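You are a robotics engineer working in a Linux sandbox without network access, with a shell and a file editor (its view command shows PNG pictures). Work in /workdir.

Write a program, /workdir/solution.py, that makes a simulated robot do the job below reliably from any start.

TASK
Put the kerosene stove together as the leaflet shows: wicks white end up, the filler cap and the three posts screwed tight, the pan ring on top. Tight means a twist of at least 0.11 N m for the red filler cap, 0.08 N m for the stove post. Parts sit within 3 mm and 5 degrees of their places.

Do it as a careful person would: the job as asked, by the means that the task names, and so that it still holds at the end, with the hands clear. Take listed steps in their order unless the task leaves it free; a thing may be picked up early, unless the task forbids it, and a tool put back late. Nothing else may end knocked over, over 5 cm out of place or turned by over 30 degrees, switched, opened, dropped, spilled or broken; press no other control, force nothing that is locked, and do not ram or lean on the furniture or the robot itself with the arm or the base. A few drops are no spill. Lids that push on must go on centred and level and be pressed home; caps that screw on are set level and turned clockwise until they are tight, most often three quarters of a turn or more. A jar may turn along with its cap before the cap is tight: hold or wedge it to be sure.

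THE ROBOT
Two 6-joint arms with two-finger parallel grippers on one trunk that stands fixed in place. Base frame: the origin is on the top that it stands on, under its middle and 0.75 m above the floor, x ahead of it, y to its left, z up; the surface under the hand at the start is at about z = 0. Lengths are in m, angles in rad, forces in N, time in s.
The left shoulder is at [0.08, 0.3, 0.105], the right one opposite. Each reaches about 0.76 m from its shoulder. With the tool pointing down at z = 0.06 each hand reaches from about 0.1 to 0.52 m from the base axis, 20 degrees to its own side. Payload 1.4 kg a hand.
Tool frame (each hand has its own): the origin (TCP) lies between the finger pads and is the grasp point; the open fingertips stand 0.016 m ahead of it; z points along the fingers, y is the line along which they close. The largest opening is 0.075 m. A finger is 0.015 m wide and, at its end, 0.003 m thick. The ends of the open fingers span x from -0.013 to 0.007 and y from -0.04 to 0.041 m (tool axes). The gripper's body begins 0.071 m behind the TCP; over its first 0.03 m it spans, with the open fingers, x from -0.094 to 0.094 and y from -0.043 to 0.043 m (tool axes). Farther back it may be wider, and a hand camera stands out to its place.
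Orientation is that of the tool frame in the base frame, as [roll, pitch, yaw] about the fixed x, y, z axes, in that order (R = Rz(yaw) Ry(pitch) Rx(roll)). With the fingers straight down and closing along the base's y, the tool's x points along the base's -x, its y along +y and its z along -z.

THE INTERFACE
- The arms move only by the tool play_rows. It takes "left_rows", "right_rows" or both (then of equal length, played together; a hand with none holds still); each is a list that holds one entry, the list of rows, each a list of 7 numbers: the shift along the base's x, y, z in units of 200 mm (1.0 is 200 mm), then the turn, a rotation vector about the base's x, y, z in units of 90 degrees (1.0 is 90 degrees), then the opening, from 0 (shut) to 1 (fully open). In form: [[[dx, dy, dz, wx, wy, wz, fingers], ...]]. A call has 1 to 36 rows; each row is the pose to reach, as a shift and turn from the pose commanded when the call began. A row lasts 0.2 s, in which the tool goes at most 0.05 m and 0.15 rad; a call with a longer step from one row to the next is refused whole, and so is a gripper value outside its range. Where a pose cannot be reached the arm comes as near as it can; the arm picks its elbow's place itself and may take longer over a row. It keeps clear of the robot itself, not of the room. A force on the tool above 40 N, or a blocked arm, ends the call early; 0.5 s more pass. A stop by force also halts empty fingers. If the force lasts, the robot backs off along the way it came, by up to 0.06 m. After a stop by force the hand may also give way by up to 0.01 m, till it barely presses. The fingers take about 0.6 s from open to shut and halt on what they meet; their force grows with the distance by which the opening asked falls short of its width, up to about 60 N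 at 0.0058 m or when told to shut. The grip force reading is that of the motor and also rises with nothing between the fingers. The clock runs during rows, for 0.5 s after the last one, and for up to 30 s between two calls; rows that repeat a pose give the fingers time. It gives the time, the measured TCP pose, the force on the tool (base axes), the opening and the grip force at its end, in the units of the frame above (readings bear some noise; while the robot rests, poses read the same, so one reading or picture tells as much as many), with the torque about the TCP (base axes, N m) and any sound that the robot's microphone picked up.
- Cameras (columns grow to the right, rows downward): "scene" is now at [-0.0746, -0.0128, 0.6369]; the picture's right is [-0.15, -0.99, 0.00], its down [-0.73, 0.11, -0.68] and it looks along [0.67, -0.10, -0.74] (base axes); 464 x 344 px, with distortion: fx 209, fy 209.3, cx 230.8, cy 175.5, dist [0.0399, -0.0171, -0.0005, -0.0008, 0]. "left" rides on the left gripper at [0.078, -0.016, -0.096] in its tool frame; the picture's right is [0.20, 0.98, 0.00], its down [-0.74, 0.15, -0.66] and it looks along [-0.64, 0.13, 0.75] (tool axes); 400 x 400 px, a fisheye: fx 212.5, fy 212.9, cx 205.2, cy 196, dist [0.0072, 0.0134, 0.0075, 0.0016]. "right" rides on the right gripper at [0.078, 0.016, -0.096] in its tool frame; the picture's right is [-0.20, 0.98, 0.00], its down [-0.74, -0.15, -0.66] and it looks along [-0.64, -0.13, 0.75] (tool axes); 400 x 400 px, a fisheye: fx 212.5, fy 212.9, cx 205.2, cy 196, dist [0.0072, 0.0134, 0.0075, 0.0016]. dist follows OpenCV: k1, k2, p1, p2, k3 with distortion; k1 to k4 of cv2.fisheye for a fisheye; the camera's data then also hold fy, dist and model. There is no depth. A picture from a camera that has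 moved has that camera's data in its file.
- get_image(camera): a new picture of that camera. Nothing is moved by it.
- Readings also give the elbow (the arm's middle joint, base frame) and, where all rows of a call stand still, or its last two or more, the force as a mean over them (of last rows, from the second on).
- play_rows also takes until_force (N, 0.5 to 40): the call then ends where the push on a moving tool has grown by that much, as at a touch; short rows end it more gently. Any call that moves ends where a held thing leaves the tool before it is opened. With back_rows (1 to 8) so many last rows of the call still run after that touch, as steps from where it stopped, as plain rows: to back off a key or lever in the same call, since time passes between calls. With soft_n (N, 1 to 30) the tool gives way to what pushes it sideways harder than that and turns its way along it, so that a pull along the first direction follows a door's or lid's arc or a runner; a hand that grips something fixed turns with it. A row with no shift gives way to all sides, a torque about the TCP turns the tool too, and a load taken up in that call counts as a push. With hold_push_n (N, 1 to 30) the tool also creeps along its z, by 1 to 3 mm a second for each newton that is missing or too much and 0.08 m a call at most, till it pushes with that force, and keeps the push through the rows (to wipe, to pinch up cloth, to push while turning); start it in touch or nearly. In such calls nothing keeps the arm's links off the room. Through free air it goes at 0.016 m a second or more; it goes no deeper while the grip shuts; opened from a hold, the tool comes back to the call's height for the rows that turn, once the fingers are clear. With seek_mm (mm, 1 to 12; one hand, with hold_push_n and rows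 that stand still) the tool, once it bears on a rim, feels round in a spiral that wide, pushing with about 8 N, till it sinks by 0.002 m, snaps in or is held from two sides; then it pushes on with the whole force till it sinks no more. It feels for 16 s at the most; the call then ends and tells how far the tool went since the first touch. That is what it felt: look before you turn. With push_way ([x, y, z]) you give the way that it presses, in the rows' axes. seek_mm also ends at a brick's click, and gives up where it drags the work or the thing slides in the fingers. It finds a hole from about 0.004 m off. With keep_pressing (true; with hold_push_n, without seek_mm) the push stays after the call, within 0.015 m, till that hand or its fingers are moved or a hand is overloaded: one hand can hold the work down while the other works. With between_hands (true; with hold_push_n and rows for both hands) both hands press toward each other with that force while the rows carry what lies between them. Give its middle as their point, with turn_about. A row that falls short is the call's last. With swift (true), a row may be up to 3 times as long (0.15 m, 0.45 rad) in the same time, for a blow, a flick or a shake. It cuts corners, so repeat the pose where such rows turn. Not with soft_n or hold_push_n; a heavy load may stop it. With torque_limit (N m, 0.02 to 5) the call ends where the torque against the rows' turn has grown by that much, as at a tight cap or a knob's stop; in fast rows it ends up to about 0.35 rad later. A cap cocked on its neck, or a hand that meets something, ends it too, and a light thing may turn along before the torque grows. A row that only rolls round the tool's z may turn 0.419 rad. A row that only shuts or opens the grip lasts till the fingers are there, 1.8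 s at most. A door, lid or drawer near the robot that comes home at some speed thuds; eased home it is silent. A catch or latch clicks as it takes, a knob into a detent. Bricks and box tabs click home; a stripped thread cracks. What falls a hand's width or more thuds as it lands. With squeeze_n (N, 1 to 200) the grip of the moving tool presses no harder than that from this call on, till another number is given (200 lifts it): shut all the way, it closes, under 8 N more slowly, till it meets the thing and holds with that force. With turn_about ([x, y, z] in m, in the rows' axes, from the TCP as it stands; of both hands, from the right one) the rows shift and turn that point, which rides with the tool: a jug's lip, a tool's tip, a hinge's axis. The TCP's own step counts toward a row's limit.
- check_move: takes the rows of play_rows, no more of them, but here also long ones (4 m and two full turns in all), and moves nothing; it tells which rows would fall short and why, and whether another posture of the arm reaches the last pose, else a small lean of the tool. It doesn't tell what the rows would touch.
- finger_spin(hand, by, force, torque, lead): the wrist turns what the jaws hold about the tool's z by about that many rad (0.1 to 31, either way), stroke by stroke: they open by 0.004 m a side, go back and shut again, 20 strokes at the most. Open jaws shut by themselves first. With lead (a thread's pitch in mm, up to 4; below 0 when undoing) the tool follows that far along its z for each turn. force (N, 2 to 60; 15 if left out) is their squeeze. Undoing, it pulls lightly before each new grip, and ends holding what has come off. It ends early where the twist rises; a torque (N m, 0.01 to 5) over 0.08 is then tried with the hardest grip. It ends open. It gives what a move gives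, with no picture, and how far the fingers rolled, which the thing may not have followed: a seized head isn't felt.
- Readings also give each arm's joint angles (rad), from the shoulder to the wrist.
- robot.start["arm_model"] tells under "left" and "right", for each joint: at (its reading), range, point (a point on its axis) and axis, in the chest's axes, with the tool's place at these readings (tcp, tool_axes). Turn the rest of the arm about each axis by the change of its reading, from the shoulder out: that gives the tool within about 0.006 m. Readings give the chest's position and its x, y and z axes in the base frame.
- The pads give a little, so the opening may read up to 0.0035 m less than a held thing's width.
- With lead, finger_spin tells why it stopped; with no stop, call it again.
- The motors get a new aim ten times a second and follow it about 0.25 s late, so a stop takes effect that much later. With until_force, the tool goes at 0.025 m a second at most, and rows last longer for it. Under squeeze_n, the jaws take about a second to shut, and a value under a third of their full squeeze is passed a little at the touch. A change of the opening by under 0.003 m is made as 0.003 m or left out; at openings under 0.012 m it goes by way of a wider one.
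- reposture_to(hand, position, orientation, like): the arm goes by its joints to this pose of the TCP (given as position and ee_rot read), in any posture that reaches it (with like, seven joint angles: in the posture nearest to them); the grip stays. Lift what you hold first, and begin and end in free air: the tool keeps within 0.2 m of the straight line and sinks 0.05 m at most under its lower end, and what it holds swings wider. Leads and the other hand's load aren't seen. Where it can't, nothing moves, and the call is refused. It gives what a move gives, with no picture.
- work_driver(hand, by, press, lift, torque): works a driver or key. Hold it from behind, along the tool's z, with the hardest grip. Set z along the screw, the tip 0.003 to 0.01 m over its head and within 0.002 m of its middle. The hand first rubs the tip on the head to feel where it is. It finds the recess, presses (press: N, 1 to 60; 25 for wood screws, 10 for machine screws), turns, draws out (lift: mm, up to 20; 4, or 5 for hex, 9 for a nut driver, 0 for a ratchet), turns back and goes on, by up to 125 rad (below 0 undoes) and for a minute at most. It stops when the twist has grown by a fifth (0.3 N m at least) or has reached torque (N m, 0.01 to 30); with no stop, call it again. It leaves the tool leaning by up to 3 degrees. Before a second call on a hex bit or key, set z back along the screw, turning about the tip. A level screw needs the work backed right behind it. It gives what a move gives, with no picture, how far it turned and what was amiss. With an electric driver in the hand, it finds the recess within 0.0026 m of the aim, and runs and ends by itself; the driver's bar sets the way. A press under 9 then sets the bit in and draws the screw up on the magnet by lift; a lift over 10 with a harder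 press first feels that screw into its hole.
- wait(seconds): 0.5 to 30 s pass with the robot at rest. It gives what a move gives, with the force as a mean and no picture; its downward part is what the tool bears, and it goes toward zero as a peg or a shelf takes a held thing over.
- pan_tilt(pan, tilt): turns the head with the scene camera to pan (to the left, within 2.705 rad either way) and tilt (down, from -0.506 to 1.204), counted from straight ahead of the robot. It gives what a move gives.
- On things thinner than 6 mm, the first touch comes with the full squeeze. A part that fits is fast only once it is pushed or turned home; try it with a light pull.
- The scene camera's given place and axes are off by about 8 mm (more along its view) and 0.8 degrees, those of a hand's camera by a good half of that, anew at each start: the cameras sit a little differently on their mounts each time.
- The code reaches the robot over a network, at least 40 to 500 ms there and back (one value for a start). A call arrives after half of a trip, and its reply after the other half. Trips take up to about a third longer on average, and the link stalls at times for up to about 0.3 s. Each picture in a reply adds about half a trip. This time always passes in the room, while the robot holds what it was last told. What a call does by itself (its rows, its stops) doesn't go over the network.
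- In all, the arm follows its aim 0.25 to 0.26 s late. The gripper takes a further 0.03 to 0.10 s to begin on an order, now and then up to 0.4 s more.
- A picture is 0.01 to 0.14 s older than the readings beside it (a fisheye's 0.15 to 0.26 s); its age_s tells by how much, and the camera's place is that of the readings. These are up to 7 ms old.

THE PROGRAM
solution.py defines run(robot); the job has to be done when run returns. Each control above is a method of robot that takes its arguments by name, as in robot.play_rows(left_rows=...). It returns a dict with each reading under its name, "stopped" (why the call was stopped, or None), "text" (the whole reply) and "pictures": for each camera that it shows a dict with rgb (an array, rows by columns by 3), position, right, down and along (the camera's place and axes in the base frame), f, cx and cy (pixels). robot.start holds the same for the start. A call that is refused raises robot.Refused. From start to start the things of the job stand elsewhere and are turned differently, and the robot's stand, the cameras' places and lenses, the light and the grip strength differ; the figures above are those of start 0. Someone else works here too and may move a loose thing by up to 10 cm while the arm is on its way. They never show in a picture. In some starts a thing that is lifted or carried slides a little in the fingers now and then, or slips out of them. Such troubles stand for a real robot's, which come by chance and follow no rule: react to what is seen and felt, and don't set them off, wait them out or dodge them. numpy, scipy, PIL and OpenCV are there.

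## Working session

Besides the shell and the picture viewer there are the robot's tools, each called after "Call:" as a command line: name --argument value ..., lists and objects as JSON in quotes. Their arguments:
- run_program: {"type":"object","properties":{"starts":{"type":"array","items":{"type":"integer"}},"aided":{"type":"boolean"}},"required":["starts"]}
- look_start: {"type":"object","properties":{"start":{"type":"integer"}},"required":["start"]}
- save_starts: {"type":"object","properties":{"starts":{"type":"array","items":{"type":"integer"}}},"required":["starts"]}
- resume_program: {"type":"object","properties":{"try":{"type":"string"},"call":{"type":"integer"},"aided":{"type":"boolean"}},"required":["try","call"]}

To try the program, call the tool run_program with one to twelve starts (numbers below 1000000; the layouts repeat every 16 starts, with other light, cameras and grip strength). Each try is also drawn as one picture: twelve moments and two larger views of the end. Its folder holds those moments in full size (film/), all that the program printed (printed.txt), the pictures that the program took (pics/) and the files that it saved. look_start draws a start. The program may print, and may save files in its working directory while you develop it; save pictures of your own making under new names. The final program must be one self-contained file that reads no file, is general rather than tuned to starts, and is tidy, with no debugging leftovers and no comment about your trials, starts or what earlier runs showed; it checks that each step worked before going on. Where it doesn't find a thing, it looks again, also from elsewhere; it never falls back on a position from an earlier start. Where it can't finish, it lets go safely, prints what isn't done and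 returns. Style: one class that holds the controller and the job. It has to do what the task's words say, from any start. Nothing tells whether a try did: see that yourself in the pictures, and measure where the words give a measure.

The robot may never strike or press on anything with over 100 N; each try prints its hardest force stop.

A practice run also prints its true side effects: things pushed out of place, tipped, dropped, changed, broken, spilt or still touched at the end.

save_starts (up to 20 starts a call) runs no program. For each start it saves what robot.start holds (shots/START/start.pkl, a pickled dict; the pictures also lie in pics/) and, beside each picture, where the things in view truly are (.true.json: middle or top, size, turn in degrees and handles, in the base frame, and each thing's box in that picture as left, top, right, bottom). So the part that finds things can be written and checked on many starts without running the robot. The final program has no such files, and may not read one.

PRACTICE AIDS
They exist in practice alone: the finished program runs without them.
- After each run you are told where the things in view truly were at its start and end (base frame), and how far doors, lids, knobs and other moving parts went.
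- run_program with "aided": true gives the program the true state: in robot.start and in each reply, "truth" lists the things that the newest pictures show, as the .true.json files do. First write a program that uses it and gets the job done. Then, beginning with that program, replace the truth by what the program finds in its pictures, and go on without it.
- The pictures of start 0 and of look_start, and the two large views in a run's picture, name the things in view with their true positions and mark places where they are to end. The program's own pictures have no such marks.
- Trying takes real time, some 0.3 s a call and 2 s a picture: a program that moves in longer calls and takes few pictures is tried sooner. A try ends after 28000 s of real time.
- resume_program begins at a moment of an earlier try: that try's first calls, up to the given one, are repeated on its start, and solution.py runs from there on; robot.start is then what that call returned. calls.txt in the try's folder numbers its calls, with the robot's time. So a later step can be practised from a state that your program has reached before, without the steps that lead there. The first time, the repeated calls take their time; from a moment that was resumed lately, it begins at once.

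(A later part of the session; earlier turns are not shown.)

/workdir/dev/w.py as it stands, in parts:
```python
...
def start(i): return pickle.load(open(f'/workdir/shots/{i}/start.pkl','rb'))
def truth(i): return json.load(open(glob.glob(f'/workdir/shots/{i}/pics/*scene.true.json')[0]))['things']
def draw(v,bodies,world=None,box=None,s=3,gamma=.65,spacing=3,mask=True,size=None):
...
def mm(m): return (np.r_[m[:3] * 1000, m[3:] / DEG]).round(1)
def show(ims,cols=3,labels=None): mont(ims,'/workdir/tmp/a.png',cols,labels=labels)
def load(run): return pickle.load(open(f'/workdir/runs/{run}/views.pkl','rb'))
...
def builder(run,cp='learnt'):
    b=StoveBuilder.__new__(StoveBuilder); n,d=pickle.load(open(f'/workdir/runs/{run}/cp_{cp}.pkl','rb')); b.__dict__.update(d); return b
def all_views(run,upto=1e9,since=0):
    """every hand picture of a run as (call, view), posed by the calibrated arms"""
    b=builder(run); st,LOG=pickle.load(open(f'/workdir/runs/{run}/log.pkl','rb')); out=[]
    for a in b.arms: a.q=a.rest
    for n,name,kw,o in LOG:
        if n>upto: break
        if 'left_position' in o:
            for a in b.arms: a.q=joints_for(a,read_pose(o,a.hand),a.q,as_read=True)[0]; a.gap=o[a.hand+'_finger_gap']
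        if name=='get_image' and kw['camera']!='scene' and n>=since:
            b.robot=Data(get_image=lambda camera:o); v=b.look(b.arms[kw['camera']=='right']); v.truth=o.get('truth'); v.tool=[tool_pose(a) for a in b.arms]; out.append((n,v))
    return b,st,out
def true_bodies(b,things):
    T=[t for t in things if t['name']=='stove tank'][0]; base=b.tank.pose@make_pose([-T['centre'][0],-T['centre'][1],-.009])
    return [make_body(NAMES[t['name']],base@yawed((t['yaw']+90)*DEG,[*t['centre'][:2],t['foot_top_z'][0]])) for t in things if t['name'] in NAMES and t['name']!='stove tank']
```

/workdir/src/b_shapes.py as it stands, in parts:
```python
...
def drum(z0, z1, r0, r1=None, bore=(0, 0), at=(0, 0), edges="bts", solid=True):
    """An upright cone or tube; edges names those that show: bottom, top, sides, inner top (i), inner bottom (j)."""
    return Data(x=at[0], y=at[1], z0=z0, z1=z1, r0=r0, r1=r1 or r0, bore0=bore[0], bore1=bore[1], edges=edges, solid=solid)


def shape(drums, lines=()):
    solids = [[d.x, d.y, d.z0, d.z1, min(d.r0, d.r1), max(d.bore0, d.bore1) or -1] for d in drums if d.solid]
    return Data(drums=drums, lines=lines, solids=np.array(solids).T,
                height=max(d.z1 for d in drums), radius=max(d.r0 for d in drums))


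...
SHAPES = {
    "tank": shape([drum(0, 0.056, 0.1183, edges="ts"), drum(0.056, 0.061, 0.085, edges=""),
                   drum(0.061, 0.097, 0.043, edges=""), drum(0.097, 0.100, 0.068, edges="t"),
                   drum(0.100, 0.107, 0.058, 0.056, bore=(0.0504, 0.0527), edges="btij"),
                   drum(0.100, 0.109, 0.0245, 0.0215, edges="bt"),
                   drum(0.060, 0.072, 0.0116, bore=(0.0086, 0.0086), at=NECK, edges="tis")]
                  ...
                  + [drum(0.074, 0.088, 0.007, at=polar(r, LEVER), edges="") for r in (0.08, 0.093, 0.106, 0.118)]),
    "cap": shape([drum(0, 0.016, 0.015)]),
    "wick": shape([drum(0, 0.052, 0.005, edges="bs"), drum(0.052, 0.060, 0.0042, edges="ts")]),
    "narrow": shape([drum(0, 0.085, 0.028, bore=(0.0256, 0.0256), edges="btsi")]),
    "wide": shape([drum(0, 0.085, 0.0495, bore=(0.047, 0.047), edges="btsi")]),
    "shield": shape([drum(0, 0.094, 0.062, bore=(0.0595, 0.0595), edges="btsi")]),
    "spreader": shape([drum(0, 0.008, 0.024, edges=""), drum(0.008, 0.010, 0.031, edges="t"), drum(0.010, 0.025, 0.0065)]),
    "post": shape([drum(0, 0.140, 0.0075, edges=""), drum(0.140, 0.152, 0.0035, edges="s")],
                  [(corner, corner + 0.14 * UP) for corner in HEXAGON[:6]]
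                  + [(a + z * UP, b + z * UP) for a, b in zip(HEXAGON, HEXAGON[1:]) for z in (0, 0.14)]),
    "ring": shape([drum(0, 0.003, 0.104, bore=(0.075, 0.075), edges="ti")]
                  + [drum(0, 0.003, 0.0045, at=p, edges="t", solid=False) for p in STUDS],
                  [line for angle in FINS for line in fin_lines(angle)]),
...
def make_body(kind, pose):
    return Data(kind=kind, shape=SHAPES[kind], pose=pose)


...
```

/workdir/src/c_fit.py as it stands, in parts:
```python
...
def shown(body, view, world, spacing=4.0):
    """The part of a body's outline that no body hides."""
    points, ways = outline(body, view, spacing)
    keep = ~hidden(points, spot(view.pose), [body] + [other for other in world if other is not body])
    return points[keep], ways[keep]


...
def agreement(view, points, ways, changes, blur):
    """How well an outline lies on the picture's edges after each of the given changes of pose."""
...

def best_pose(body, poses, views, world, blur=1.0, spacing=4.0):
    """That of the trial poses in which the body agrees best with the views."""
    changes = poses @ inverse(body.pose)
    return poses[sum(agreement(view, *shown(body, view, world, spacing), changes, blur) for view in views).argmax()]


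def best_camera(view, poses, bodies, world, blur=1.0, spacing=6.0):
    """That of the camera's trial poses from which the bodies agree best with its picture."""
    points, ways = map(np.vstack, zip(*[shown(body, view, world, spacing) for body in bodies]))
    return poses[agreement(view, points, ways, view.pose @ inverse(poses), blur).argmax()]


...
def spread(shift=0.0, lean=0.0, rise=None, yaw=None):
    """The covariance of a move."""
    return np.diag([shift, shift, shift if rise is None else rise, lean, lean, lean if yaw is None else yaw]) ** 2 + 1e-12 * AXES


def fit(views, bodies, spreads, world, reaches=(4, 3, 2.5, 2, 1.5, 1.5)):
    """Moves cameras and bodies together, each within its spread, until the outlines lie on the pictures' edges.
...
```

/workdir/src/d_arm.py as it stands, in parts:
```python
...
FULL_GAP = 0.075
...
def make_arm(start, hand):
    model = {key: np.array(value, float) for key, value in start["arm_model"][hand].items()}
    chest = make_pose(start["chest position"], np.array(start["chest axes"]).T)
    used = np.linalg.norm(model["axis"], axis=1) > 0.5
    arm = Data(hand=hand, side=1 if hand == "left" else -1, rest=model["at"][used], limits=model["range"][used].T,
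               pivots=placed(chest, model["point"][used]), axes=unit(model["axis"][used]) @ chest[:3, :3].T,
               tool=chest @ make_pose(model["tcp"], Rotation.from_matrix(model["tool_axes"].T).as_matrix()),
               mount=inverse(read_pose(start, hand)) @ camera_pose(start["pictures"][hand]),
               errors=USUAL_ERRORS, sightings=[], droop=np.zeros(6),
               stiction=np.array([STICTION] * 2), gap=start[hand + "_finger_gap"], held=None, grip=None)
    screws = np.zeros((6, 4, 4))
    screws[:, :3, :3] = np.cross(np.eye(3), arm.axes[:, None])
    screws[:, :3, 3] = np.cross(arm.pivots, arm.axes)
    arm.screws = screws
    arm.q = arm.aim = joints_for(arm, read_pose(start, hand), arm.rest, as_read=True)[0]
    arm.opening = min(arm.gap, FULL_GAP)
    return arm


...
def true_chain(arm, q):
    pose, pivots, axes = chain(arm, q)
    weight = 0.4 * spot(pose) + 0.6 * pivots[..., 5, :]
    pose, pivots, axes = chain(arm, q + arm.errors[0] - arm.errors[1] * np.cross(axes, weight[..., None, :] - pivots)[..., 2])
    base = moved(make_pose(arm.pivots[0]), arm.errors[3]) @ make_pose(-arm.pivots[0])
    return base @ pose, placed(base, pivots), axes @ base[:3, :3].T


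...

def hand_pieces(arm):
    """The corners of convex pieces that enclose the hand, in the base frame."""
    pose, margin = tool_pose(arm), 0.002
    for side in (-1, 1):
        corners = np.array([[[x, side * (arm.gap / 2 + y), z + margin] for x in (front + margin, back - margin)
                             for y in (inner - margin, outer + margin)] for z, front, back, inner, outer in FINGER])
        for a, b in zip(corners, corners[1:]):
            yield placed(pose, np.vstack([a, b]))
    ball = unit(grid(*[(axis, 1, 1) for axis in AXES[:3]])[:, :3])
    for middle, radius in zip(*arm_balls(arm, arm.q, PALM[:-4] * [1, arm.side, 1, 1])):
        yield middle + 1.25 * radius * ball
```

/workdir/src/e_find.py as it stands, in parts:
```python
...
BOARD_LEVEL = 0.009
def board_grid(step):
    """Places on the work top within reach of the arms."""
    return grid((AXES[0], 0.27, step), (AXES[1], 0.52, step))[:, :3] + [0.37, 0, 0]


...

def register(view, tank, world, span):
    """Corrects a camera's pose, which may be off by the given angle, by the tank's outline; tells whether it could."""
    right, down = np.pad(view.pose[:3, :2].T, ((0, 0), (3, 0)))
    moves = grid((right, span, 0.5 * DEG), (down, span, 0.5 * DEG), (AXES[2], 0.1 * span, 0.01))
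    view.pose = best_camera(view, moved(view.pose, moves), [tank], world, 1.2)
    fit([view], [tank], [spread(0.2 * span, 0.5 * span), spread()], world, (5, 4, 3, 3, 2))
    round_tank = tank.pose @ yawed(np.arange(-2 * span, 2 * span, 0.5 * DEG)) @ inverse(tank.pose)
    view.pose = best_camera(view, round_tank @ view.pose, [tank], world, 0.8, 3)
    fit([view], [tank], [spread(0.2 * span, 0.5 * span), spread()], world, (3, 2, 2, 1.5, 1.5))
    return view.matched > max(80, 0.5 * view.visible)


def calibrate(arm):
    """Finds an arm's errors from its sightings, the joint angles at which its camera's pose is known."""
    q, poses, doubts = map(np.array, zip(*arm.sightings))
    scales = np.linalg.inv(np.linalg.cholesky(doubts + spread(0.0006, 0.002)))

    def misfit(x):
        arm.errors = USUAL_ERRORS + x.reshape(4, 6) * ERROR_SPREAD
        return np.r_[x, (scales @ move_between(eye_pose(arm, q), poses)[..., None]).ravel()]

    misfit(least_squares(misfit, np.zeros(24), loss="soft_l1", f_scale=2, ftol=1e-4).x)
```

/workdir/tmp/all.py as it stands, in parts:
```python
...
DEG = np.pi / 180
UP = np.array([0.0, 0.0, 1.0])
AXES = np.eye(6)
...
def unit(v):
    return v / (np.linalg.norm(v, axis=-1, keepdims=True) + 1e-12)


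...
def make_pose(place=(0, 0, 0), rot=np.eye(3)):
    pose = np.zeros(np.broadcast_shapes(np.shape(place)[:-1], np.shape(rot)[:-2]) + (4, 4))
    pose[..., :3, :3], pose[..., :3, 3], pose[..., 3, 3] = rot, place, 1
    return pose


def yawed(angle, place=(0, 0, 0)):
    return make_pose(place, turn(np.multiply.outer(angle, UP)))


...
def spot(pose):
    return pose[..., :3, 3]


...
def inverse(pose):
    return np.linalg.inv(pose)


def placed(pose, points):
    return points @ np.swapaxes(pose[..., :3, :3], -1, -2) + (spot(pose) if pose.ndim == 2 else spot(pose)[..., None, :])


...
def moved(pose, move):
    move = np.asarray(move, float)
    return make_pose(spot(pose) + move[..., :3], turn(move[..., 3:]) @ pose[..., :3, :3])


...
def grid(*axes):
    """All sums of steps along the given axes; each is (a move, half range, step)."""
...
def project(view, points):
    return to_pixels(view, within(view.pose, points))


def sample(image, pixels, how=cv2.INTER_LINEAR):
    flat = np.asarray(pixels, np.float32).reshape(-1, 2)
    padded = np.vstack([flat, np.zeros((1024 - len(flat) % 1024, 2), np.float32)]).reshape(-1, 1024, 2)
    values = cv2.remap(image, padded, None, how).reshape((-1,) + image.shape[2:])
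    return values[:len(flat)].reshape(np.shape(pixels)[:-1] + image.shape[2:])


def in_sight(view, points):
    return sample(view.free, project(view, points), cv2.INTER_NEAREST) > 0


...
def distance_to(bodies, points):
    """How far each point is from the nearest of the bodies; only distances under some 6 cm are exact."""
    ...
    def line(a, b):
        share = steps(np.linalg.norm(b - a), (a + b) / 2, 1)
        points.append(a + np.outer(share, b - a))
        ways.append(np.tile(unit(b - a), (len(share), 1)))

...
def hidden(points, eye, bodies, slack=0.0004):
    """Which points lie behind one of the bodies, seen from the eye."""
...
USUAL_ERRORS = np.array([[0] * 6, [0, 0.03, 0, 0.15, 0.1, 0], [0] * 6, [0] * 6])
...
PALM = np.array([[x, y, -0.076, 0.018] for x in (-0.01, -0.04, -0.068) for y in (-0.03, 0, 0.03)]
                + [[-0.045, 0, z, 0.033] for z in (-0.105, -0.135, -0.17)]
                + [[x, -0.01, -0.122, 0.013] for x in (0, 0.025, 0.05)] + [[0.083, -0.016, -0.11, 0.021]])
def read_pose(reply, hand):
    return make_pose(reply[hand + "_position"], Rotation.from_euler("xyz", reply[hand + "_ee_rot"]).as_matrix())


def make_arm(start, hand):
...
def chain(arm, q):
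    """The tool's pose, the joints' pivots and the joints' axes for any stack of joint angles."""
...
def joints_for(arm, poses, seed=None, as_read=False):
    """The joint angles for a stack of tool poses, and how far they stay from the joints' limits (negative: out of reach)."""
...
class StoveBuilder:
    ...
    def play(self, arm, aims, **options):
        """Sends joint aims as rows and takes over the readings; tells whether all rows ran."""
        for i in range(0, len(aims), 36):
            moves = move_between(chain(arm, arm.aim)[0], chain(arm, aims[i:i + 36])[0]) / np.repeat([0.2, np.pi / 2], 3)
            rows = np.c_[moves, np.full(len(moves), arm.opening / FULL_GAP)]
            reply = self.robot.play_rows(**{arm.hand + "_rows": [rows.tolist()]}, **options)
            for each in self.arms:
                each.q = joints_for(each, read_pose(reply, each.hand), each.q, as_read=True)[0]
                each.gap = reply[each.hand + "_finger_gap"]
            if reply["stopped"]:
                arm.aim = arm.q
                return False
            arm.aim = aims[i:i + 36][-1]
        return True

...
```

```bash
cd /workdir && cat > /tmp/v.py <<'E'
exec(open('/workdir/dev/w.py').read())
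arm=make_arm(start(1),'right'); D=pickle.load(open('tmp/body.pkl','rb')); loc=PALM*[1,arm.side,1,1]
def seg(p,a,b):
    t=np.clip((p-a)@(b-a)/((b-a)@(b-a)),0,1); return np.linalg.norm(p-a-t[:,None]*(b-a),axis=1),t
for q,_ in D:
    pose,piv,ax=chain(arm,q); P=placed(pose,loc[:,:3]); d1,t1=seg(P,piv[0]*[1,1,0],piv[0]*[1,1,0]+.1*UP); d2,t2=seg(P,piv[1],piv[2]); d1-=loc[:,3]; d2-=loc[:,3]
    c=P[-1]-piv[0]*[1,1,0]; c=yawed(q[0]*-arm.axes[0,2])[:3,:3]@c
    print(q.round(1),'base %.3f #%d  upper %.3f #%d t %.2f'%(d1.min(),d1.argmin(),d2.min(),d2.argmin(),t2[d2.argmin()]),c.round(3))
E
python3 /tmp/v.py
```

```text
[-0.  -0.3  2.5  0.8  1.6  0. ] base 0.060 #15  upper 0.040 #15 t 0.00 [0.077 0.016 0.119]
[-0.  -0.5  2.3  1.1  1.6  0. ] base 0.069 #15  upper 0.036 #15 t 0.21 [0.041 0.016 0.179]
[ 0.1 -0.4  2.5  0.9  1.5 -0.6] base 0.053 #15  upper 0.039 #15 t 0.00 [ 0.054 -0.048  0.119]
[ 0.1 -0.6  2.4  1.2  1.5 -0.5] base 0.072 #15  upper 0.041 #15 t 0.23 [ 0.017 -0.046  0.179]
[ 0.1 -0.6  2.6  1.   1.4 -1.1] base 0.077 #0  upper 0.057 #0 t 0.00 [ 0.065 -0.097  0.119]
[ 0.1 -0.6  2.4  1.3  1.4 -1.1] base 0.090 #0  upper 0.071 #0 t 0.02 [ 0.058 -0.096  0.179]
[-0.1 -0.6  2.6  1.   1.7  1.1] base 0.077 #2  upper 0.057 #2 t 0.00 [0.093 0.111 0.119]
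[-0.1 -0.6  2.4  1.3  1.7  1.1] base 0.090 #2  upper 0.071 #2 t 0.02 [0.087 0.11  0.179]
[-0.  -0.5  2.6  0.6  1.6  0. ] base 0.055 #15  upper 0.038 #15 t 0.00 [0.074 0.016 0.09 ]
[-0.  -0.6  2.4  0.9  1.6  0. ] base 0.060 #15  upper 0.041 #15 t 0.05 [0.062 0.016 0.15 ]
[-0.1 -0.7  2.7  0.8  1.3 -0.7] base 0.048 #15  upper 0.038 #15 t 0.00 [ 0.047 -0.051  0.09 ]
[-0.2 -0.8  2.5  1.2  1.3 -0.7] base 0.056 #15  upper 0.043 #15 t 0.10 [ 0.025 -0.053  0.15 ]
[ 0.2 -0.9  2.7  1.   1.9  0.8] base 0.059 #2  upper 0.041 #2 t 0.00 [0.037 0.077 0.09 ]
[-0.2 -0.6  2.6  1.1  1.1 -1.4] base 0.077 #0  upper 0.057 #0 t 0.00 [ 0.097 -0.089  0.09 ]
[-0.2 -0.6  2.4  1.3  1.1 -1.5] base 0.088 #0  upper 0.069 #0 t 0.01 [ 0.092 -0.089  0.15 ]
[ 0.2 -0.6  2.6  1.1  2.   1.4] base 0.077 #2  upper 0.057 #2 t 0.00 [0.128 0.093 0.09 ]
[ 0.3 -0.7  2.4  1.4  2.   1.5] base 0.083 #2  upper 0.064 #2 t 0.01 [0.119 0.092 0.15 ]
[-0.  -0.9  2.8  0.5  1.6  0. ] base 0.037 #15  upper 0.042 #15 t 0.00 [0.056 0.016 0.056]
[-0.  -0.7  2.6  0.6  1.6  0. ] base 0.062 #15  upper 0.042 #15 t 0.00 [0.08  0.016 0.116]
[-0.  -1.   2.3  1.1  1.6  0. ] base 0.063 #15  upper 0.041 #15 t 0.18 [0.014 0.016 0.181]
[-0.4 -0.7  2.8  0.7  1.  -0.8] base 0.062 #15  upper 0.062 #15 t 0.00 [ 0.072 -0.041  0.056]
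[-0.4 -0.8  2.5  1.   1.  -0.9] base 0.056 #15  upper 0.040 #15 t 0.00 [ 0.062 -0.043  0.116]
[ 0.4 -0.9  2.8  0.8  2.2  0.9] base 0.079 #2  upper 0.063 #2 t 0.00 [0.081 0.061 0.056]
[ 0.7 -1.   2.5  1.3  2.2  1.2] base 0.061 #2  upper 0.047 #2 t 0.01 [0.065 0.063 0.116]
[-0.6 -0.5  2.6  1.2  0.9 -1.9] base 0.074 #0  upper 0.057 #0 t 0.00 [ 0.124 -0.063  0.056]
[-0.6 -0.5  2.4  1.4  0.9 -1.9] base 0.087 #0  upper 0.068 #0 t 0.02 [ 0.124 -0.063  0.116]
[ 0.6 -0.5  2.6  1.2  2.2  1.9] base 0.074 #2  upper 0.057 #2 t 0.00 [0.155 0.056 0.056]
[ 0.6 -0.5  2.4  1.5  2.2  1.9] base 0.082 #2  upper 0.063 #2 t 0.02 [0.152 0.055 0.116]
[-0.  -1.2  3.   0.4  1.6  0. ] base 0.034 #15  upper 0.050 #14 t 0.00 [0.052 0.016 0.027]
[-0.  -1.   2.7  0.5  1.6  0. ] base 0.057 #15  upper 0.040 #15 t 0.00 [0.076 0.016 0.087]
[-0.  -1.   2.5  0.8  1.6  0. ] base 0.059 #15  upper 0.042 #15 t 0.00 [0.058 0.016 0.152]
[-0.6 -0.8  2.8  0.7  0.7 -1. ] base 0.062 #15  upper 0.064 #13 t 0.00 [ 0.078 -0.026  0.027]
[-0.7 -0.9  2.6  1.   0.7 -1.1] base 0.055 #15  upper 0.040 #15 t 0.00 [ 0.071 -0.028  0.087]
[ 0.7 -0.9  2.8  0.8  2.4  1.2] base 0.075 #2  upper 0.057 #10 t 0.00 [0.098 0.037 0.027]
[ 0.9 -0.9  2.6  1.4  2.5  1.5] base 0.062 #2  upper 0.049 #2 t 0.01 [0.089 0.034 0.087]
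```

```bash
cd /workdir && cat > /tmp/v.py <<'E'
exec(open('/workdir/dev/w.py').read())
import matplotlib; matplotlib.use('Agg'); import matplotlib.pyplot as plt
fig,ax=plt.subplots(2,6,figsize=(18,7))
for run in ('008_start2','008_start3','008_start5','008_start6'):
    st,LOG=pickle.load(open(f'runs/{run}/log.pkl','rb')); A={h:make_arm(st,h) for h in('left','right')}; cmd={h:read_pose(st,h) for h in A}; K=[]
    for n,name,kw,o in LOG:
        if name!='play_rows': continue
        h='left' if 'left_rows' in kw else 'right'; a=A[h]; r=np.array(kw[h+'_rows'][0]); P=moved(cmd[h],r[:,:6]*np.repeat([.2,np.pi/2],3)); cmd[h]=P[-1]
        q=joints_for(a,read_pose(o,h),a.q,as_read=True)[0]
        if len(r)==2 and np.abs(r[0,:6]-r[1,:6]).max()>1e-4:
            aims=joints_for(a,P,a.q,as_read=True)[0]; K.append(np.c_[aims[0]-aims[1],aims[1]-a.q,q-a.q])
        a.q=q
    K=np.array(K)*1000
    for j in range(6):
        k=K[:,j]; on=abs(k[:,0])>3
        ax[0,j].plot(k[on,0]+k[on,1],k[on,2],'.'); ax[0,j].set_title(f'j{j+1} moved vs kick (off: rms {k[~on,2].std():.1f})'); ax[0,j].grid(True)
        ax[1,j].plot(k[on,1],k[on,2],'.'); ax[1,j].grid(True); ax[1,j].set_title('moved vs rest aim')
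plt.tight_layout(); plt.savefig('tmp/a.png',dpi=80)
E
python3 /tmp/v.py
```

```text
Traceback (most recent call last):
  File "/tmp/v.py", line 2, in <module>
    import matplotlib; matplotlib.use('Agg'); import matplotlib.pyplot as plt
    ^^^^^^^^^^^^^^^^^
ModuleNotFoundError: No module named 'matplotlib'
```

View /workdir/tmp/a.png

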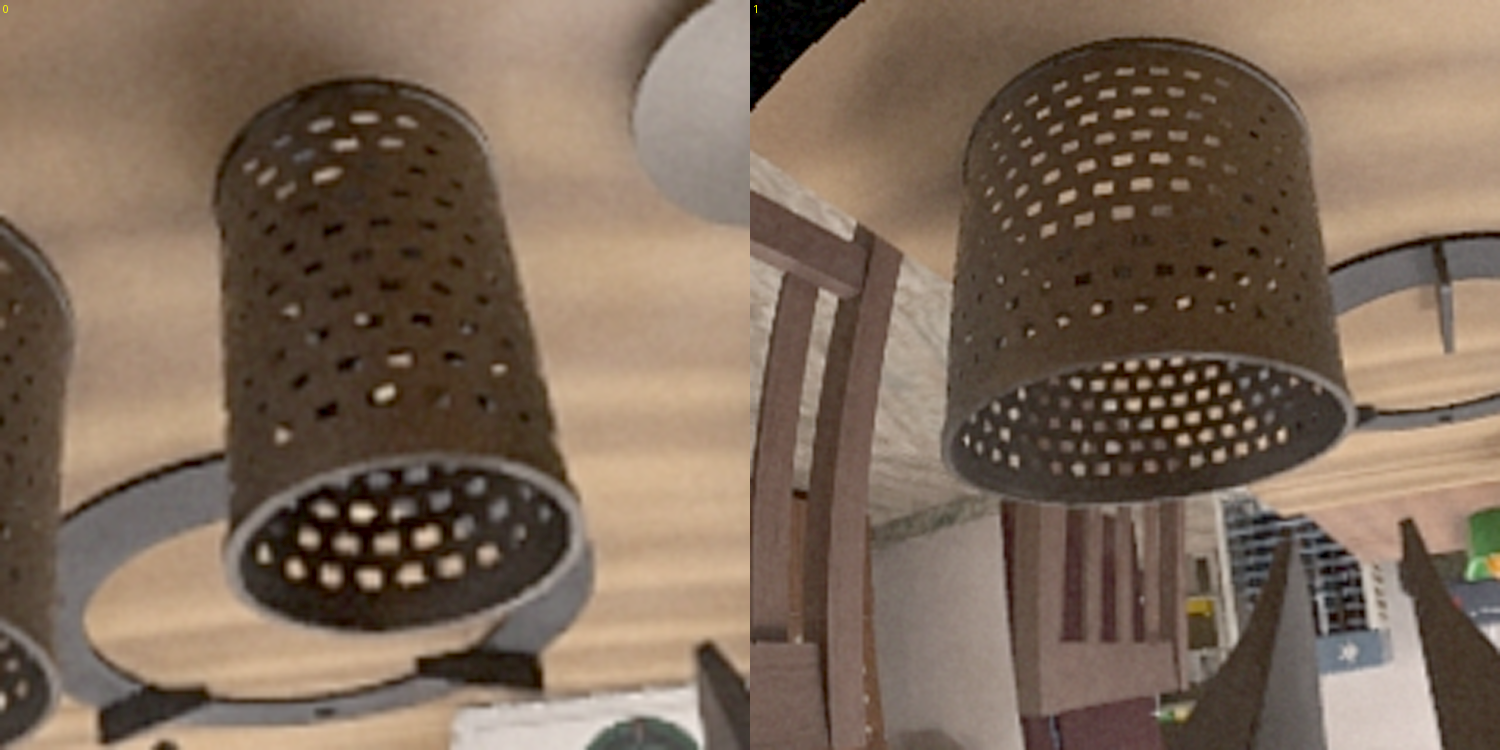

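```bash
cd /workdir && cat >> dev/w.py <<'E'
def scatter(series,xr,yr,title='',size=260,step=(10,5),line=False):
    im=np.full((size,size,3),255,np.uint8); X=lambda x:int((x-xr[0])/(xr[1]-xr[0])*size); Y=lambda y:int(size-(y-yr[0])/(yr[1]-yr[0])*size)
    for x in np.arange(np.ceil(xr[0]/step[0])*step[0],xr[1],step[0]): cv2.line(im,(X(x),0),(X(x),size),(120,)*3 if abs(x)<1e-9 else (225,)*3)
    for y in np.arange(np.ceil(yr[0]/step[1])*step[1],yr[1],step[1]): cv2.line(im,(0,Y(y)),(size,Y(y)),(120,)*3 if abs(y)<1e-9 else (225,)*3)
    for s,c in zip(series,[(200,0,0),(0,0,220),(0,150,0),(200,120,0),(150,0,150),(0,150,150)]):
        for x,y in s: cv2.circle(im,(X(x),Y(y)),2,c,-1)
    cv2.putText(im,title,(25,12),0,.4,(0,0,0)); cv2.rectangle(im,(0,0),(size-1,size-1),(0,0,0)); return im
E
cat > /tmp/v.py <<'E'
exec(open('/workdir/dev/w.py').read())
KK=[]
for run in ('008_start2','008_start3','008_start5','008_start6'):
    st,LOG=pickle.load(open(f'runs/{run}/log.pkl','rb')); A={h:make_arm(st,h) for h in('left','right')}; cmd={h:read_pose(st,h) for h in A}; K=[]
    for n,name,kw,o in LOG:
        if name!='play_rows': continue
        h='left' if 'left_rows' in kw else 'right'; a=A[h]; r=np.array(kw[h+'_rows'][0]); P=moved(cmd[h],r[:,:6]*np.repeat([.2,np.pi/2],3)); cmd[h]=P[-1]
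        q=joints_for(a,read_pose(o,h),a.q,as_read=True)[0]
        if len(r)==2 and np.abs(r[0,:6]-r[1,:6]).max()>1e-4:
            aims=joints_for(a,P,a.q,as_read=True)[0]; K.append(np.c_[aims[0]-aims[1],aims[1]-a.q,q-a.q])
        a.q=q
    KK.append(np.array(K)*1000)
K=np.vstack(KK); ims=[]
for j in range(6): ims.append(scatter([[(k[0]+k[1],k[2]) for k in K_[:,j] if abs(k[0])>3] for K_ in KK],(-70,70),(-25,25),f'j{j+1} moved/kick off {K[abs(K[:,j,0])<3,j,2].std():.1f}'))
for j in range(6): ims.append(scatter([[(k[1],k[2]) for k in K_[:,j] if abs(k[0])>3] for K_ in KK],(-25,25),(-25,25),'moved/rest aim',step=(5,5)))
show(ims,6)
E
python3 /tmp/v.py
```

```text
(no output)
```

View /workdir/tmp/a.png

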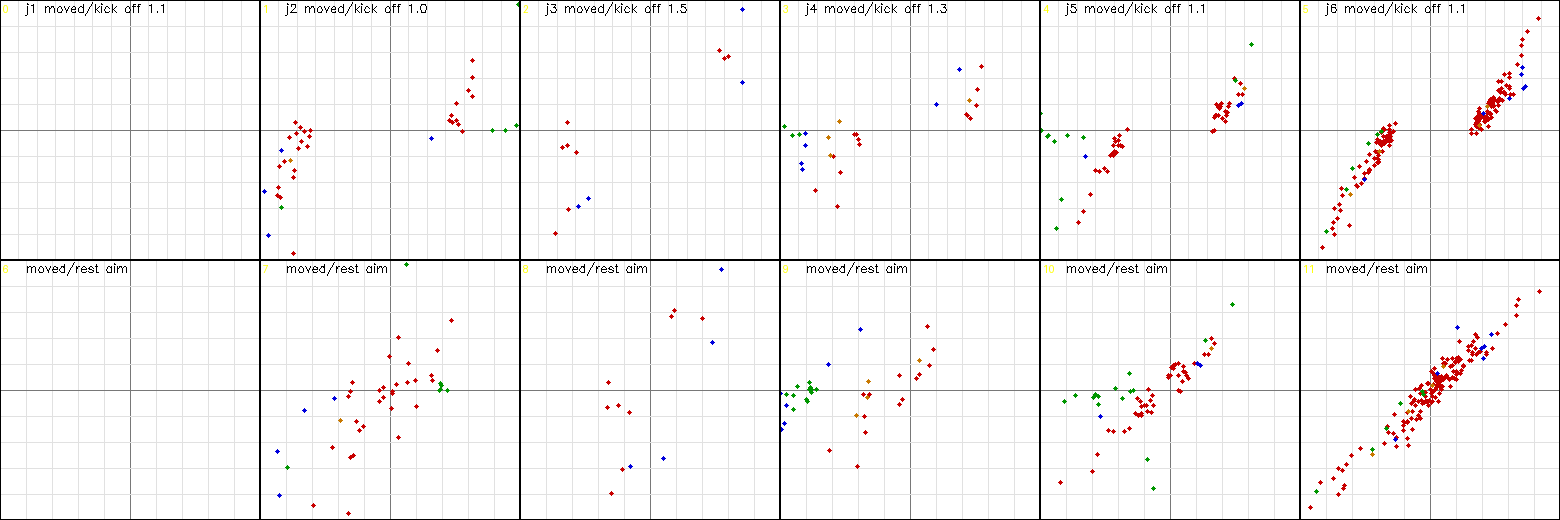

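```bash
cd /workdir && cat > /tmp/v.py <<'E'
exec(open('/workdir/dev/w.py').read()); import re
arm=make_arm(start(1),'right'); arm.errors=USUAL_ERRORS*0; out=pickle.load(open('runs/009_start1/cm.pkl','rb')); Q=[];Y=[]
for pitch,az,z,P,o in out:
    s=o.get('right hand would fall short'); q,m=joints_for(arm,P); k=36
    if s:
        k=int(re.match(r'row (\d+)',s)[1])-1
        if 'body' in s.split(';')[0] and k>0 and m[k]>0: Q.append(q[k]);Y.append(-1)
    for i in range(max(k-5,0),k):
        if m[i]>0: Q.append(q[i]);Y.append(1)
Q=np.array(Q);Y=np.array(Y); pose,piv,ax=chain(arm,Q)
def gap(x):
    pts=np.array([[x[0],x[1],x[2]],[x[3],0,x[4]]]); P=placed(pose,pts)
    col=np.concatenate([piv[:,1,None]+np.linspace(0,1,12)[:,None]*(piv[:,2]-piv[:,1])[:,None],np.broadcast_to(arm.pivots[0]*[1,1,x[7]],(len(Q),1,3))],1)
    return (np.linalg.norm(P[:,:,None]-col[:,None],axis=-1).min(-1)-x[5:7]).min(-1)
from scipy.optimize import minimize
x0=np.array([.083,.016,-.11,0,-.085,.065,.118,.5]); f=lambda x:(np.maximum(0,.002-gap(x)*Y)*np.where(Y<0,4,1)).sum()
for x in (x0,minimize(f,x0,method='Powell').x):
    g=gap(x); print(x,f(x)); print(' bad but clear',np.sort(g[Y<0])[::-1][:8]*1000,'\n good but hit',np.sort(g[Y>0])[:12]*1000)
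E
python3 /tmp/v.py
```

```text
[ 0.083  0.016 -0.11   0.    -0.085  0.065  0.118  0.5  ] 1.430363149542545
 bad but clear [-1.7891 -2.1808 -2.2433 -2.3352 -3.3561 -3.9036 -4.0567 -4.1266] 
 good but hit [-49.2183 -46.9712 -43.299  -42.7428 -41.1264 -39.8303 -39.1278 -38.3195 -37.3669 -35.7694 -35.2633 -34.4039]
[ 0.0835  0.0175 -0.1112 -0.0768 -0.0559  0.0642  0.1451 -0.032 ] 0.3562082444633696
 bad but clear [16.9772 14.3189  5.6923 -0.5542 -0.9597 -1.0842 -1.4704 -1.877 ] 
 good but hit [-13.699  -13.6932  -8.2231  -8.2176  -7.6032  -5.7506  -5.6759  -4.4942  -4.49    -3.9703  -3.1493  -2.6931]
```

```bash
cd /workdir && python3 - <<'E'
s=open('/tmp/v.py').read()
s=s[:s.index('def gap')]+'''
def gap(x):
    pts=np.array([[.083,.016,-.11],[x[0],x[1],x[2]],[x[0],-x[1],x[2]]]); P=placed(pose,pts)
    col=piv[:,1,None]+np.linspace(0,1,12)[:,None]*(piv[:,2]-piv[:,1])[:,None]
    return (np.linalg.norm(P[:,:,None]-col[:,None],axis=-1).min(-1)-x[[3,4,4]]).min(-1)
from scipy.optimize import minimize
f=lambda x:(np.maximum(0,.001-gap(x)*Y)*np.where(Y<0,6,1)).sum()
for x0 in ([-.02,.09,-.08,.064,.05],[-.05,.06,-.06,.064,.08],[-.01,.13,-.08,.064,.04]):
    x=minimize(f,np.array(x0),method='Nelder-Mead').x;x=minimize(f,x,method='Nelder-Mead').x
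    g=gap(x); print(x,f(x)); print(' bad but clear',np.sort(g[Y<0])[::-1][:8]*1000,'\\n good but hit',np.sort(g[Y>0])[:12]*1000)
'''
open('/tmp/v.py','w').write(s)
E
python3 /tmp/v.py
```

```text
[-0.0716  0.     -0.0606  0.0651  0.1414] 0.5008262033894231
 bad but clear [20.5863 17.4687 12.014   3.2131 -0.2839 -0.9958 -0.998  -1.0011] 
 good but hit [-13.787  -13.7814  -8.4724  -8.2409  -8.2357  -8.1538  -7.8123  -4.9493  -4.9453  -4.4733  -4.0928  -3.5775]
[-0.0453  0.0152 -0.0638  0.0651  0.1142] 0.5229171153235995
 bad but clear [20.5882 17.4706 14.7446  3.0971 -0.986  -0.9876 -0.9992 -1.0117] 
 good but hit [-11.2321 -11.2272 -10.5384 -10.3224 -10.2133  -7.0466  -5.585   -5.5334  -5.5288  -4.7929  -4.7854  -4.7821]
[-0.0653  0.0049 -0.0583  0.0651  0.1334] 0.5107472050381643
 bad but clear [20.5883 17.4707 15.2504  5.557  -0.5484 -0.999  -0.9992 -1.1307] 
 good but hit [-12.1592 -12.1536  -8.2515  -6.7558  -6.5981  -6.5909  -6.5857  -4.4714  -3.8495  -3.8455  -3.5755  -3.5049]
```

```bash
cd /workdir && cp -r src old/src2 && python3 - <<'E'
def sub(p,a,b,n=1):
    s=open(p).read(); assert a in s,(p,a); open(p,'w').write(s.replace(a,b))
p='src/b_shapes.py'
sub(p,'''    "wick": shape([drum(0, 0.052, 0.005, edges="bs"), drum(0.052, 0.060, 0.0042, edges="ts")]),
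    "narrow": shape([drum(0, 0.085, 0.028, bore=(0.0256, 0.0256), edges="btsi")]),
    "wide": shape([drum(0, 0.085, 0.0495, bore=(0.047, 0.047), edges="btsi")]),
    "shield": shape([drum(0, 0.094, 0.062, bore=(0.0595, 0.0595), edges="btsi")]),
    "spreader": shape([drum(0, 0.008, 0.024, edges=""), drum(0.008, 0.010, 0.031, edges="t"), drum(0.010, 0.025, 0.0065)]),
''','''    "wick": shape([drum(0, 0.052, 0.0047, edges="bs"), drum(0.052, 0.060, 0.0042, edges="ts")]),
    "narrow": shape([drum(0, 0.085, 0.0265, edges="s", solid=False), drum(0, 0.0845, 0.0274, bore=(0.0253, 0.0253), edges="bti")]),
    "wide": shape([drum(0, 0.085, 0.048, edges="s", solid=False), drum(0, 0.0846, 0.0489, bore=(0.047, 0.047), edges="bti")]),
    "shield": shape([drum(0, 0.094, 0.0618, bore=(0.0592, 0.0592), edges="btsi")]),
    "spreader": shape([drum(0, 0.008, 0.024, edges=""), drum(0.008, 0.010, 0.0308, edges="t"),
                       drum(0.013, 0.025, 0.0068)]),
''')
sub(p,'''    "cap": shape([drum(0, 0.016, 0.015)]),''','''    "cap": shape([drum(0, 0.016, 0.015, 0.0147)]),''')
sub(p,'''drum(0, 0.003, 0.104, bore=(0.075, 0.075), edges="ti")]
                  + [drum(0, 0.003, 0.0045, at=p''','''drum(0, 0.003, 0.1043, bore=(0.0747, 0.0747), edges="ti")]
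                  + [drum(0, 0.003, 0.0042, at=p''')
p='src/c_fit.py'
sub(p,'''def best_pose(body, poses, views, world, blur=1.0, spacing=4.0):
    """That of the trial poses in which the body agrees best with the views."""
    changes = poses @ inverse(body.pose)
    return poses[sum(agreement(view, *shown(body, view, world, spacing), changes, blur) for view in views).argmax()]
''','''def support(body, poses, views, world, blur=1.0, spacing=4.0):
    """How well the views agree with a body in each of the trial poses."""
    changes = poses @ inverse(body.pose)
    return sum(agreement(view, *shown(body, view, world, spacing), changes, blur) for view in views)


def best_pose(body, poses, views, world, blur=1.0, spacing=4.0):
    return poses[support(body, poses, views, world, blur, spacing).argmax()]


def search(body, views, world, covariance, chance):
    """Tries many poses round the believed one, closer and closer, and keeps that which the views confirm best."""
    believed, root, best = body.pose, np.linalg.cholesky(covariance), np.zeros(6)
    spacing = np.clip(60 * np.sqrt(body.shape.radius * body.shape.height) + 2, 3, 7)
    for scale, blur in ((2.0, 1.8), (1.0, 1.3), (0.4, 1.0), (0.15, 0.8)):
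        trials = best + scale * chance.normal(size=(4000, 6)) * np.linspace(0, 1, 4000)[:, None] ** 0.3
        poses = moved(believed, trials @ root.T)
        pick = (support(body, poses, views, world, blur, spacing) - 1.5 * np.log1p((trials ** 2).sum(1) / 3)).argmax()
        best, body.pose = trials[pick], poses[pick]


def shared_edges(view, earlier):
    """For each pixel, how much of its edge an earlier picture of the same camera has too."""
    return np.clip((view.grain * earlier.grain).sum(2) / ((view.grain ** 2).sum(2) + 0.02), 0, 1)[..., None]
''')
p='src/d_arm.py'
sub(p,'''errors=USUAL_ERRORS, sightings=[], droop=np.zeros(6),''','''errors=USUAL_ERRORS, sightings=[], bias=np.eye(4), droop=np.zeros(6),''')
sub(p,'''    base = moved(make_pose(arm.pivots[0]), arm.errors[3]) @ make_pose(-arm.pivots[0])''','''    base = arm.bias @ moved(make_pose(arm.pivots[0]), arm.errors[3]) @ make_pose(-arm.pivots[0])''')
sub(p,'''    arm.opening = min(arm.gap, FULL_GAP)
''','''    arm.opening = arm.ordered = min(arm.gap, FULL_GAP)
''')
sub(p,'''def hand_pieces(arm):''','''def self_room(arm, q):
    """How far the hand and its camera are from where the robot stops them for fear of its own upper arm."""
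    pose, pivots, _ = chain(arm, q)
    points = placed(pose, np.array([[0.083, -0.016 * arm.side, -0.11], [-0.045, 0, -0.064]])) - pivots[..., 1:2, :]
    link = pivots[..., 2:3, :] - pivots[..., 1:2, :]
    share = np.clip((points * link).sum(-1) / (link ** 2).sum(-1), 0, 1)
    return (np.linalg.norm(points - share[..., None] * link, axis=-1) - [0.065, 0.128]).min(-1)


def hand_pieces(arm):''')
p='src/e_find.py'
s=open(p).read()
a=s.index('def register('); b=s.index('def calibrate(')
s=s[:a]+'''def register(view, marks, world, span):
    """Corrects a camera's pose, which may be off by the given angle, by the tank and other marks; tells whether it could."""
    right, down = np.pad(view.pose[:3, :2].T, ((0, 0), (3, 0)))
    moves = grid((right, span, 0.5 * DEG), (down, span, 0.5 * DEG), (AXES[2], 0.1 * span, 0.01))
    spreads = [spread(0.2 * span, 0.5 * span)] + [spread()] * len(marks)
    view.pose = best_camera(view, moved(view.pose, moves), marks, world, 1.2)
    fit([view], marks, spreads, world, (5, 4, 3, 3, 2))
    round_tank = marks[0].pose @ yawed(np.arange(-2 * span, 2 * span, 0.5 * DEG)) @ inverse(marks[0].pose)
    view.pose = best_camera(view, round_tank @ view.pose, marks, world, 0.8, 3)
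    fit([view], marks, spreads, world, (3, 2, 2, 1.5, 1.5))
    return view.matched > max(80, 0.5 * view.visible)


def scan(kind, views, world, places):
    """For each place, how well the views agree with an upright part there."""
    score = np.zeros(len(places))
    tiles = np.round(places[:, :2] / 0.08) @ [1, 100]
    for tile in np.unique(tiles):
        mine = tiles == tile
        body = make_body(kind, make_pose(places[mine].mean(0)))
        count = 20
        for view in views:
            points, ways = shown(body, view, world, 5 + 70 * body.shape.radius)
            visible = in_sight(view, points).sum()
            if visible > 0.3 * len(points):
                score[mine] += agreement(view, points, ways, make_pose(places[mine] - spot(body.pose)), 1.5)
                count += visible
        score[mine] /= count ** 0.75
    return score


'''+s[b:]
open(p,'w').write(s)
E
cat > /tmp/v.py <<'E'
exec(open('/workdir/dev/w.py').read())
for run in ('008_start2','008_start5'):
    b=builder(run)
    for a in b.arms: a.bias=np.eye(4)
    pickle.dump((0,{k:v for k,v in b.__dict__.items()}),open(f'runs/{run}/cp_learnt.pkl','wb'))
    b,st,VS=all_views(run,30); views=[v for n,v in VS]; T=true_bodies(b,truth(1)); b.tank.shape=SHAPES['tank']
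    for kind in ('ring','shield','wide','narrow','spreader','post','cap','wick'):
        t=time.time(); places=board_grid(.004)+(BOARD_LEVEL+.027*(kind=='wick'))*UP; places=places[np.linalg.norm((places-spot(b.tank.pose))[:,:2],axis=1)>.11+SHAPES[kind].radius]
        s=scan(kind,views,[b.tank],places); out=[]
        for k in range(3+sum(x.kind==kind for x in T)):
            i=s.argmax(); d=min(np.linalg.norm(spot(x.pose)-places[i]) for x in T if x.kind==kind); out.append('%.2f(%d)'%(s[i],d*1000)); s[np.linalg.norm(places-places[i],axis=1)<max(.015,SHAPES[kind].radius)]=-9
        print(kind,'%.1fs'%(time.time()-t),*out)
E
for r in 3 6; do python3 - <<E
exec(open('/workdir/dev/w.py').read())
run='008_start$r'; b=builder(run)
for a in b.arms: a.bias=np.eye(4)
pickle.dump((0,dict(b.__dict__)),open(f'runs/{run}/cp_learnt.pkl','wb'))
E
done; python3 /tmp/v.py
```

```text
ring 4.4s 2.09(4) 0.68(178) 0.51(663) 0.46(475)
shield 3.7s 2.04(1) 0.64(421) 0.57(479) 0.56(674)
wide 3.3s 1.86(2) 0.96(696) 0.76(94) 0.68(236)
narrow 2.7s 2.02(1) 0.69(150) 0.67(582) 0.67(195)
spreader 2.5s 1.20(0) 0.50(369) 0.48(270) 0.46(218)
post 4.1s 2.44(2) 2.32(0) 2.19(1) 1.50(18) 1.50(16) 1.41(14)
cap 2.0s 1.49(1) 0.52(208) 0.52(456) 0.49(125)
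wick 2.4s 1.04(281) 0.98(242) 0.93(335) 0.66(2) 0.58(0) 0.57(256) 0.56(415) 0.55(167) 0.55(181)
ring 4.4s 2.16(1) 0.66(176) 0.56(663) 0.49(473)
shield 3.8s 2.07(2) 0.72(422) 0.59(674) 0.57(119)
wide 3.2s 1.83(2) 0.96(698) 0.85(94) 0.64(238)
narrow 2.6s 2.14(1) 0.75(581) 0.68(103) 0.67(109)
spreader 2.7s 1.33(0) 0.50(319) 0.48(370) 0.47(269)
post 4.3s 2.42(1) 2.32(2) 2.21(2) 1.73(15) 1.40(14) 1.34(14)
cap 2.2s 1.47(3) 0.46(478) 0.46(482) 0.45(78)
wick 2.6s 1.07(244) 1.06(283) 0.88(337) 0.63(187) 0.60(1) 0.59(256) 0.59(415) 0.56(324) 0.55(229)
```

```bash
cd /workdir && cat > /tmp/v.py <<'E'
exec(open('/workdir/dev/w.py').read())
def white_tips(views, world, places):
    total, count = np.zeros(len(places)), 1.5
    for view in views:
        blue = np.log(view.smooth[..., 2] + 15)
        side = 0.0085 * unit(np.cross(places - spot(view.pose), UP))
        tip, tube, left, right = [sample(blue, project(view, places + z * UP + s * side)) for z, s in ((0.058, 0), (0.04, 0), (0.058, -1), (0.058, 1))]
        seen = in_sight(view, places + 0.05 * UP) & ~hidden(places + 0.05 * UP, spot(view.pose), world)
        total += seen * np.clip(tip - np.max([tube, left, right], 0), 0, 0.5) / 0.5
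        count += seen
    return total / count
for run in ('008_start2','008_start3','008_start5','008_start6'):
    b,st,VS=all_views(run,30); views=[v for n,v in VS]; T=true_bodies(b,truth(1)); b.tank.shape=SHAPES['tank']; kind='wick'
    W=[b.tank]+[x for x in T if x.kind!='wick']
    t=time.time(); places=board_grid(.0025)+(BOARD_LEVEL+.027)*UP; places=places[distance_to(W,places+.01*UP)>.012]
    s=white_tips(views,W,places); out=[]
    for k in range(9):
        i=s.argmax(); d=min(np.linalg.norm(spot(x.pose)-places[i]) for x in T if x.kind==kind); out.append('%.2f(%d)'%(s[i],d*1000)); s[np.linalg.norm(places-places[i],axis=1)<max(.015,SHAPES[kind].radius)]=-9
    print(kind,'%.1fs'%(time.time()-t),*out)
show([draw(v,[],s=1.3) for v in views[:6]],3)
E
python3 /tmp/v.py
```

```text
wick 2.0s 0.80(1) 0.78(1) 0.77(2) 0.77(1) 0.76(2) 0.64(3) 0.40(14) 0.36(13) 0.35(12)
wick 1.8s 0.82(2) 0.77(2) 0.77(2) 0.74(1) 0.61(3) 0.56(1) 0.44(492) 0.33(323) 0.32(15)
wick 1.8s 0.80(2) 0.79(1) 0.74(2) 0.66(0) 0.58(2) 0.53(1) 0.36(327) 0.32(309) 0.32(355)
wick 1.8s 0.82(2) 0.80(2) 0.77(2) 0.77(1) 0.75(2) 0.68(1) 0.37(345) 0.34(15) 0.34(13)
```

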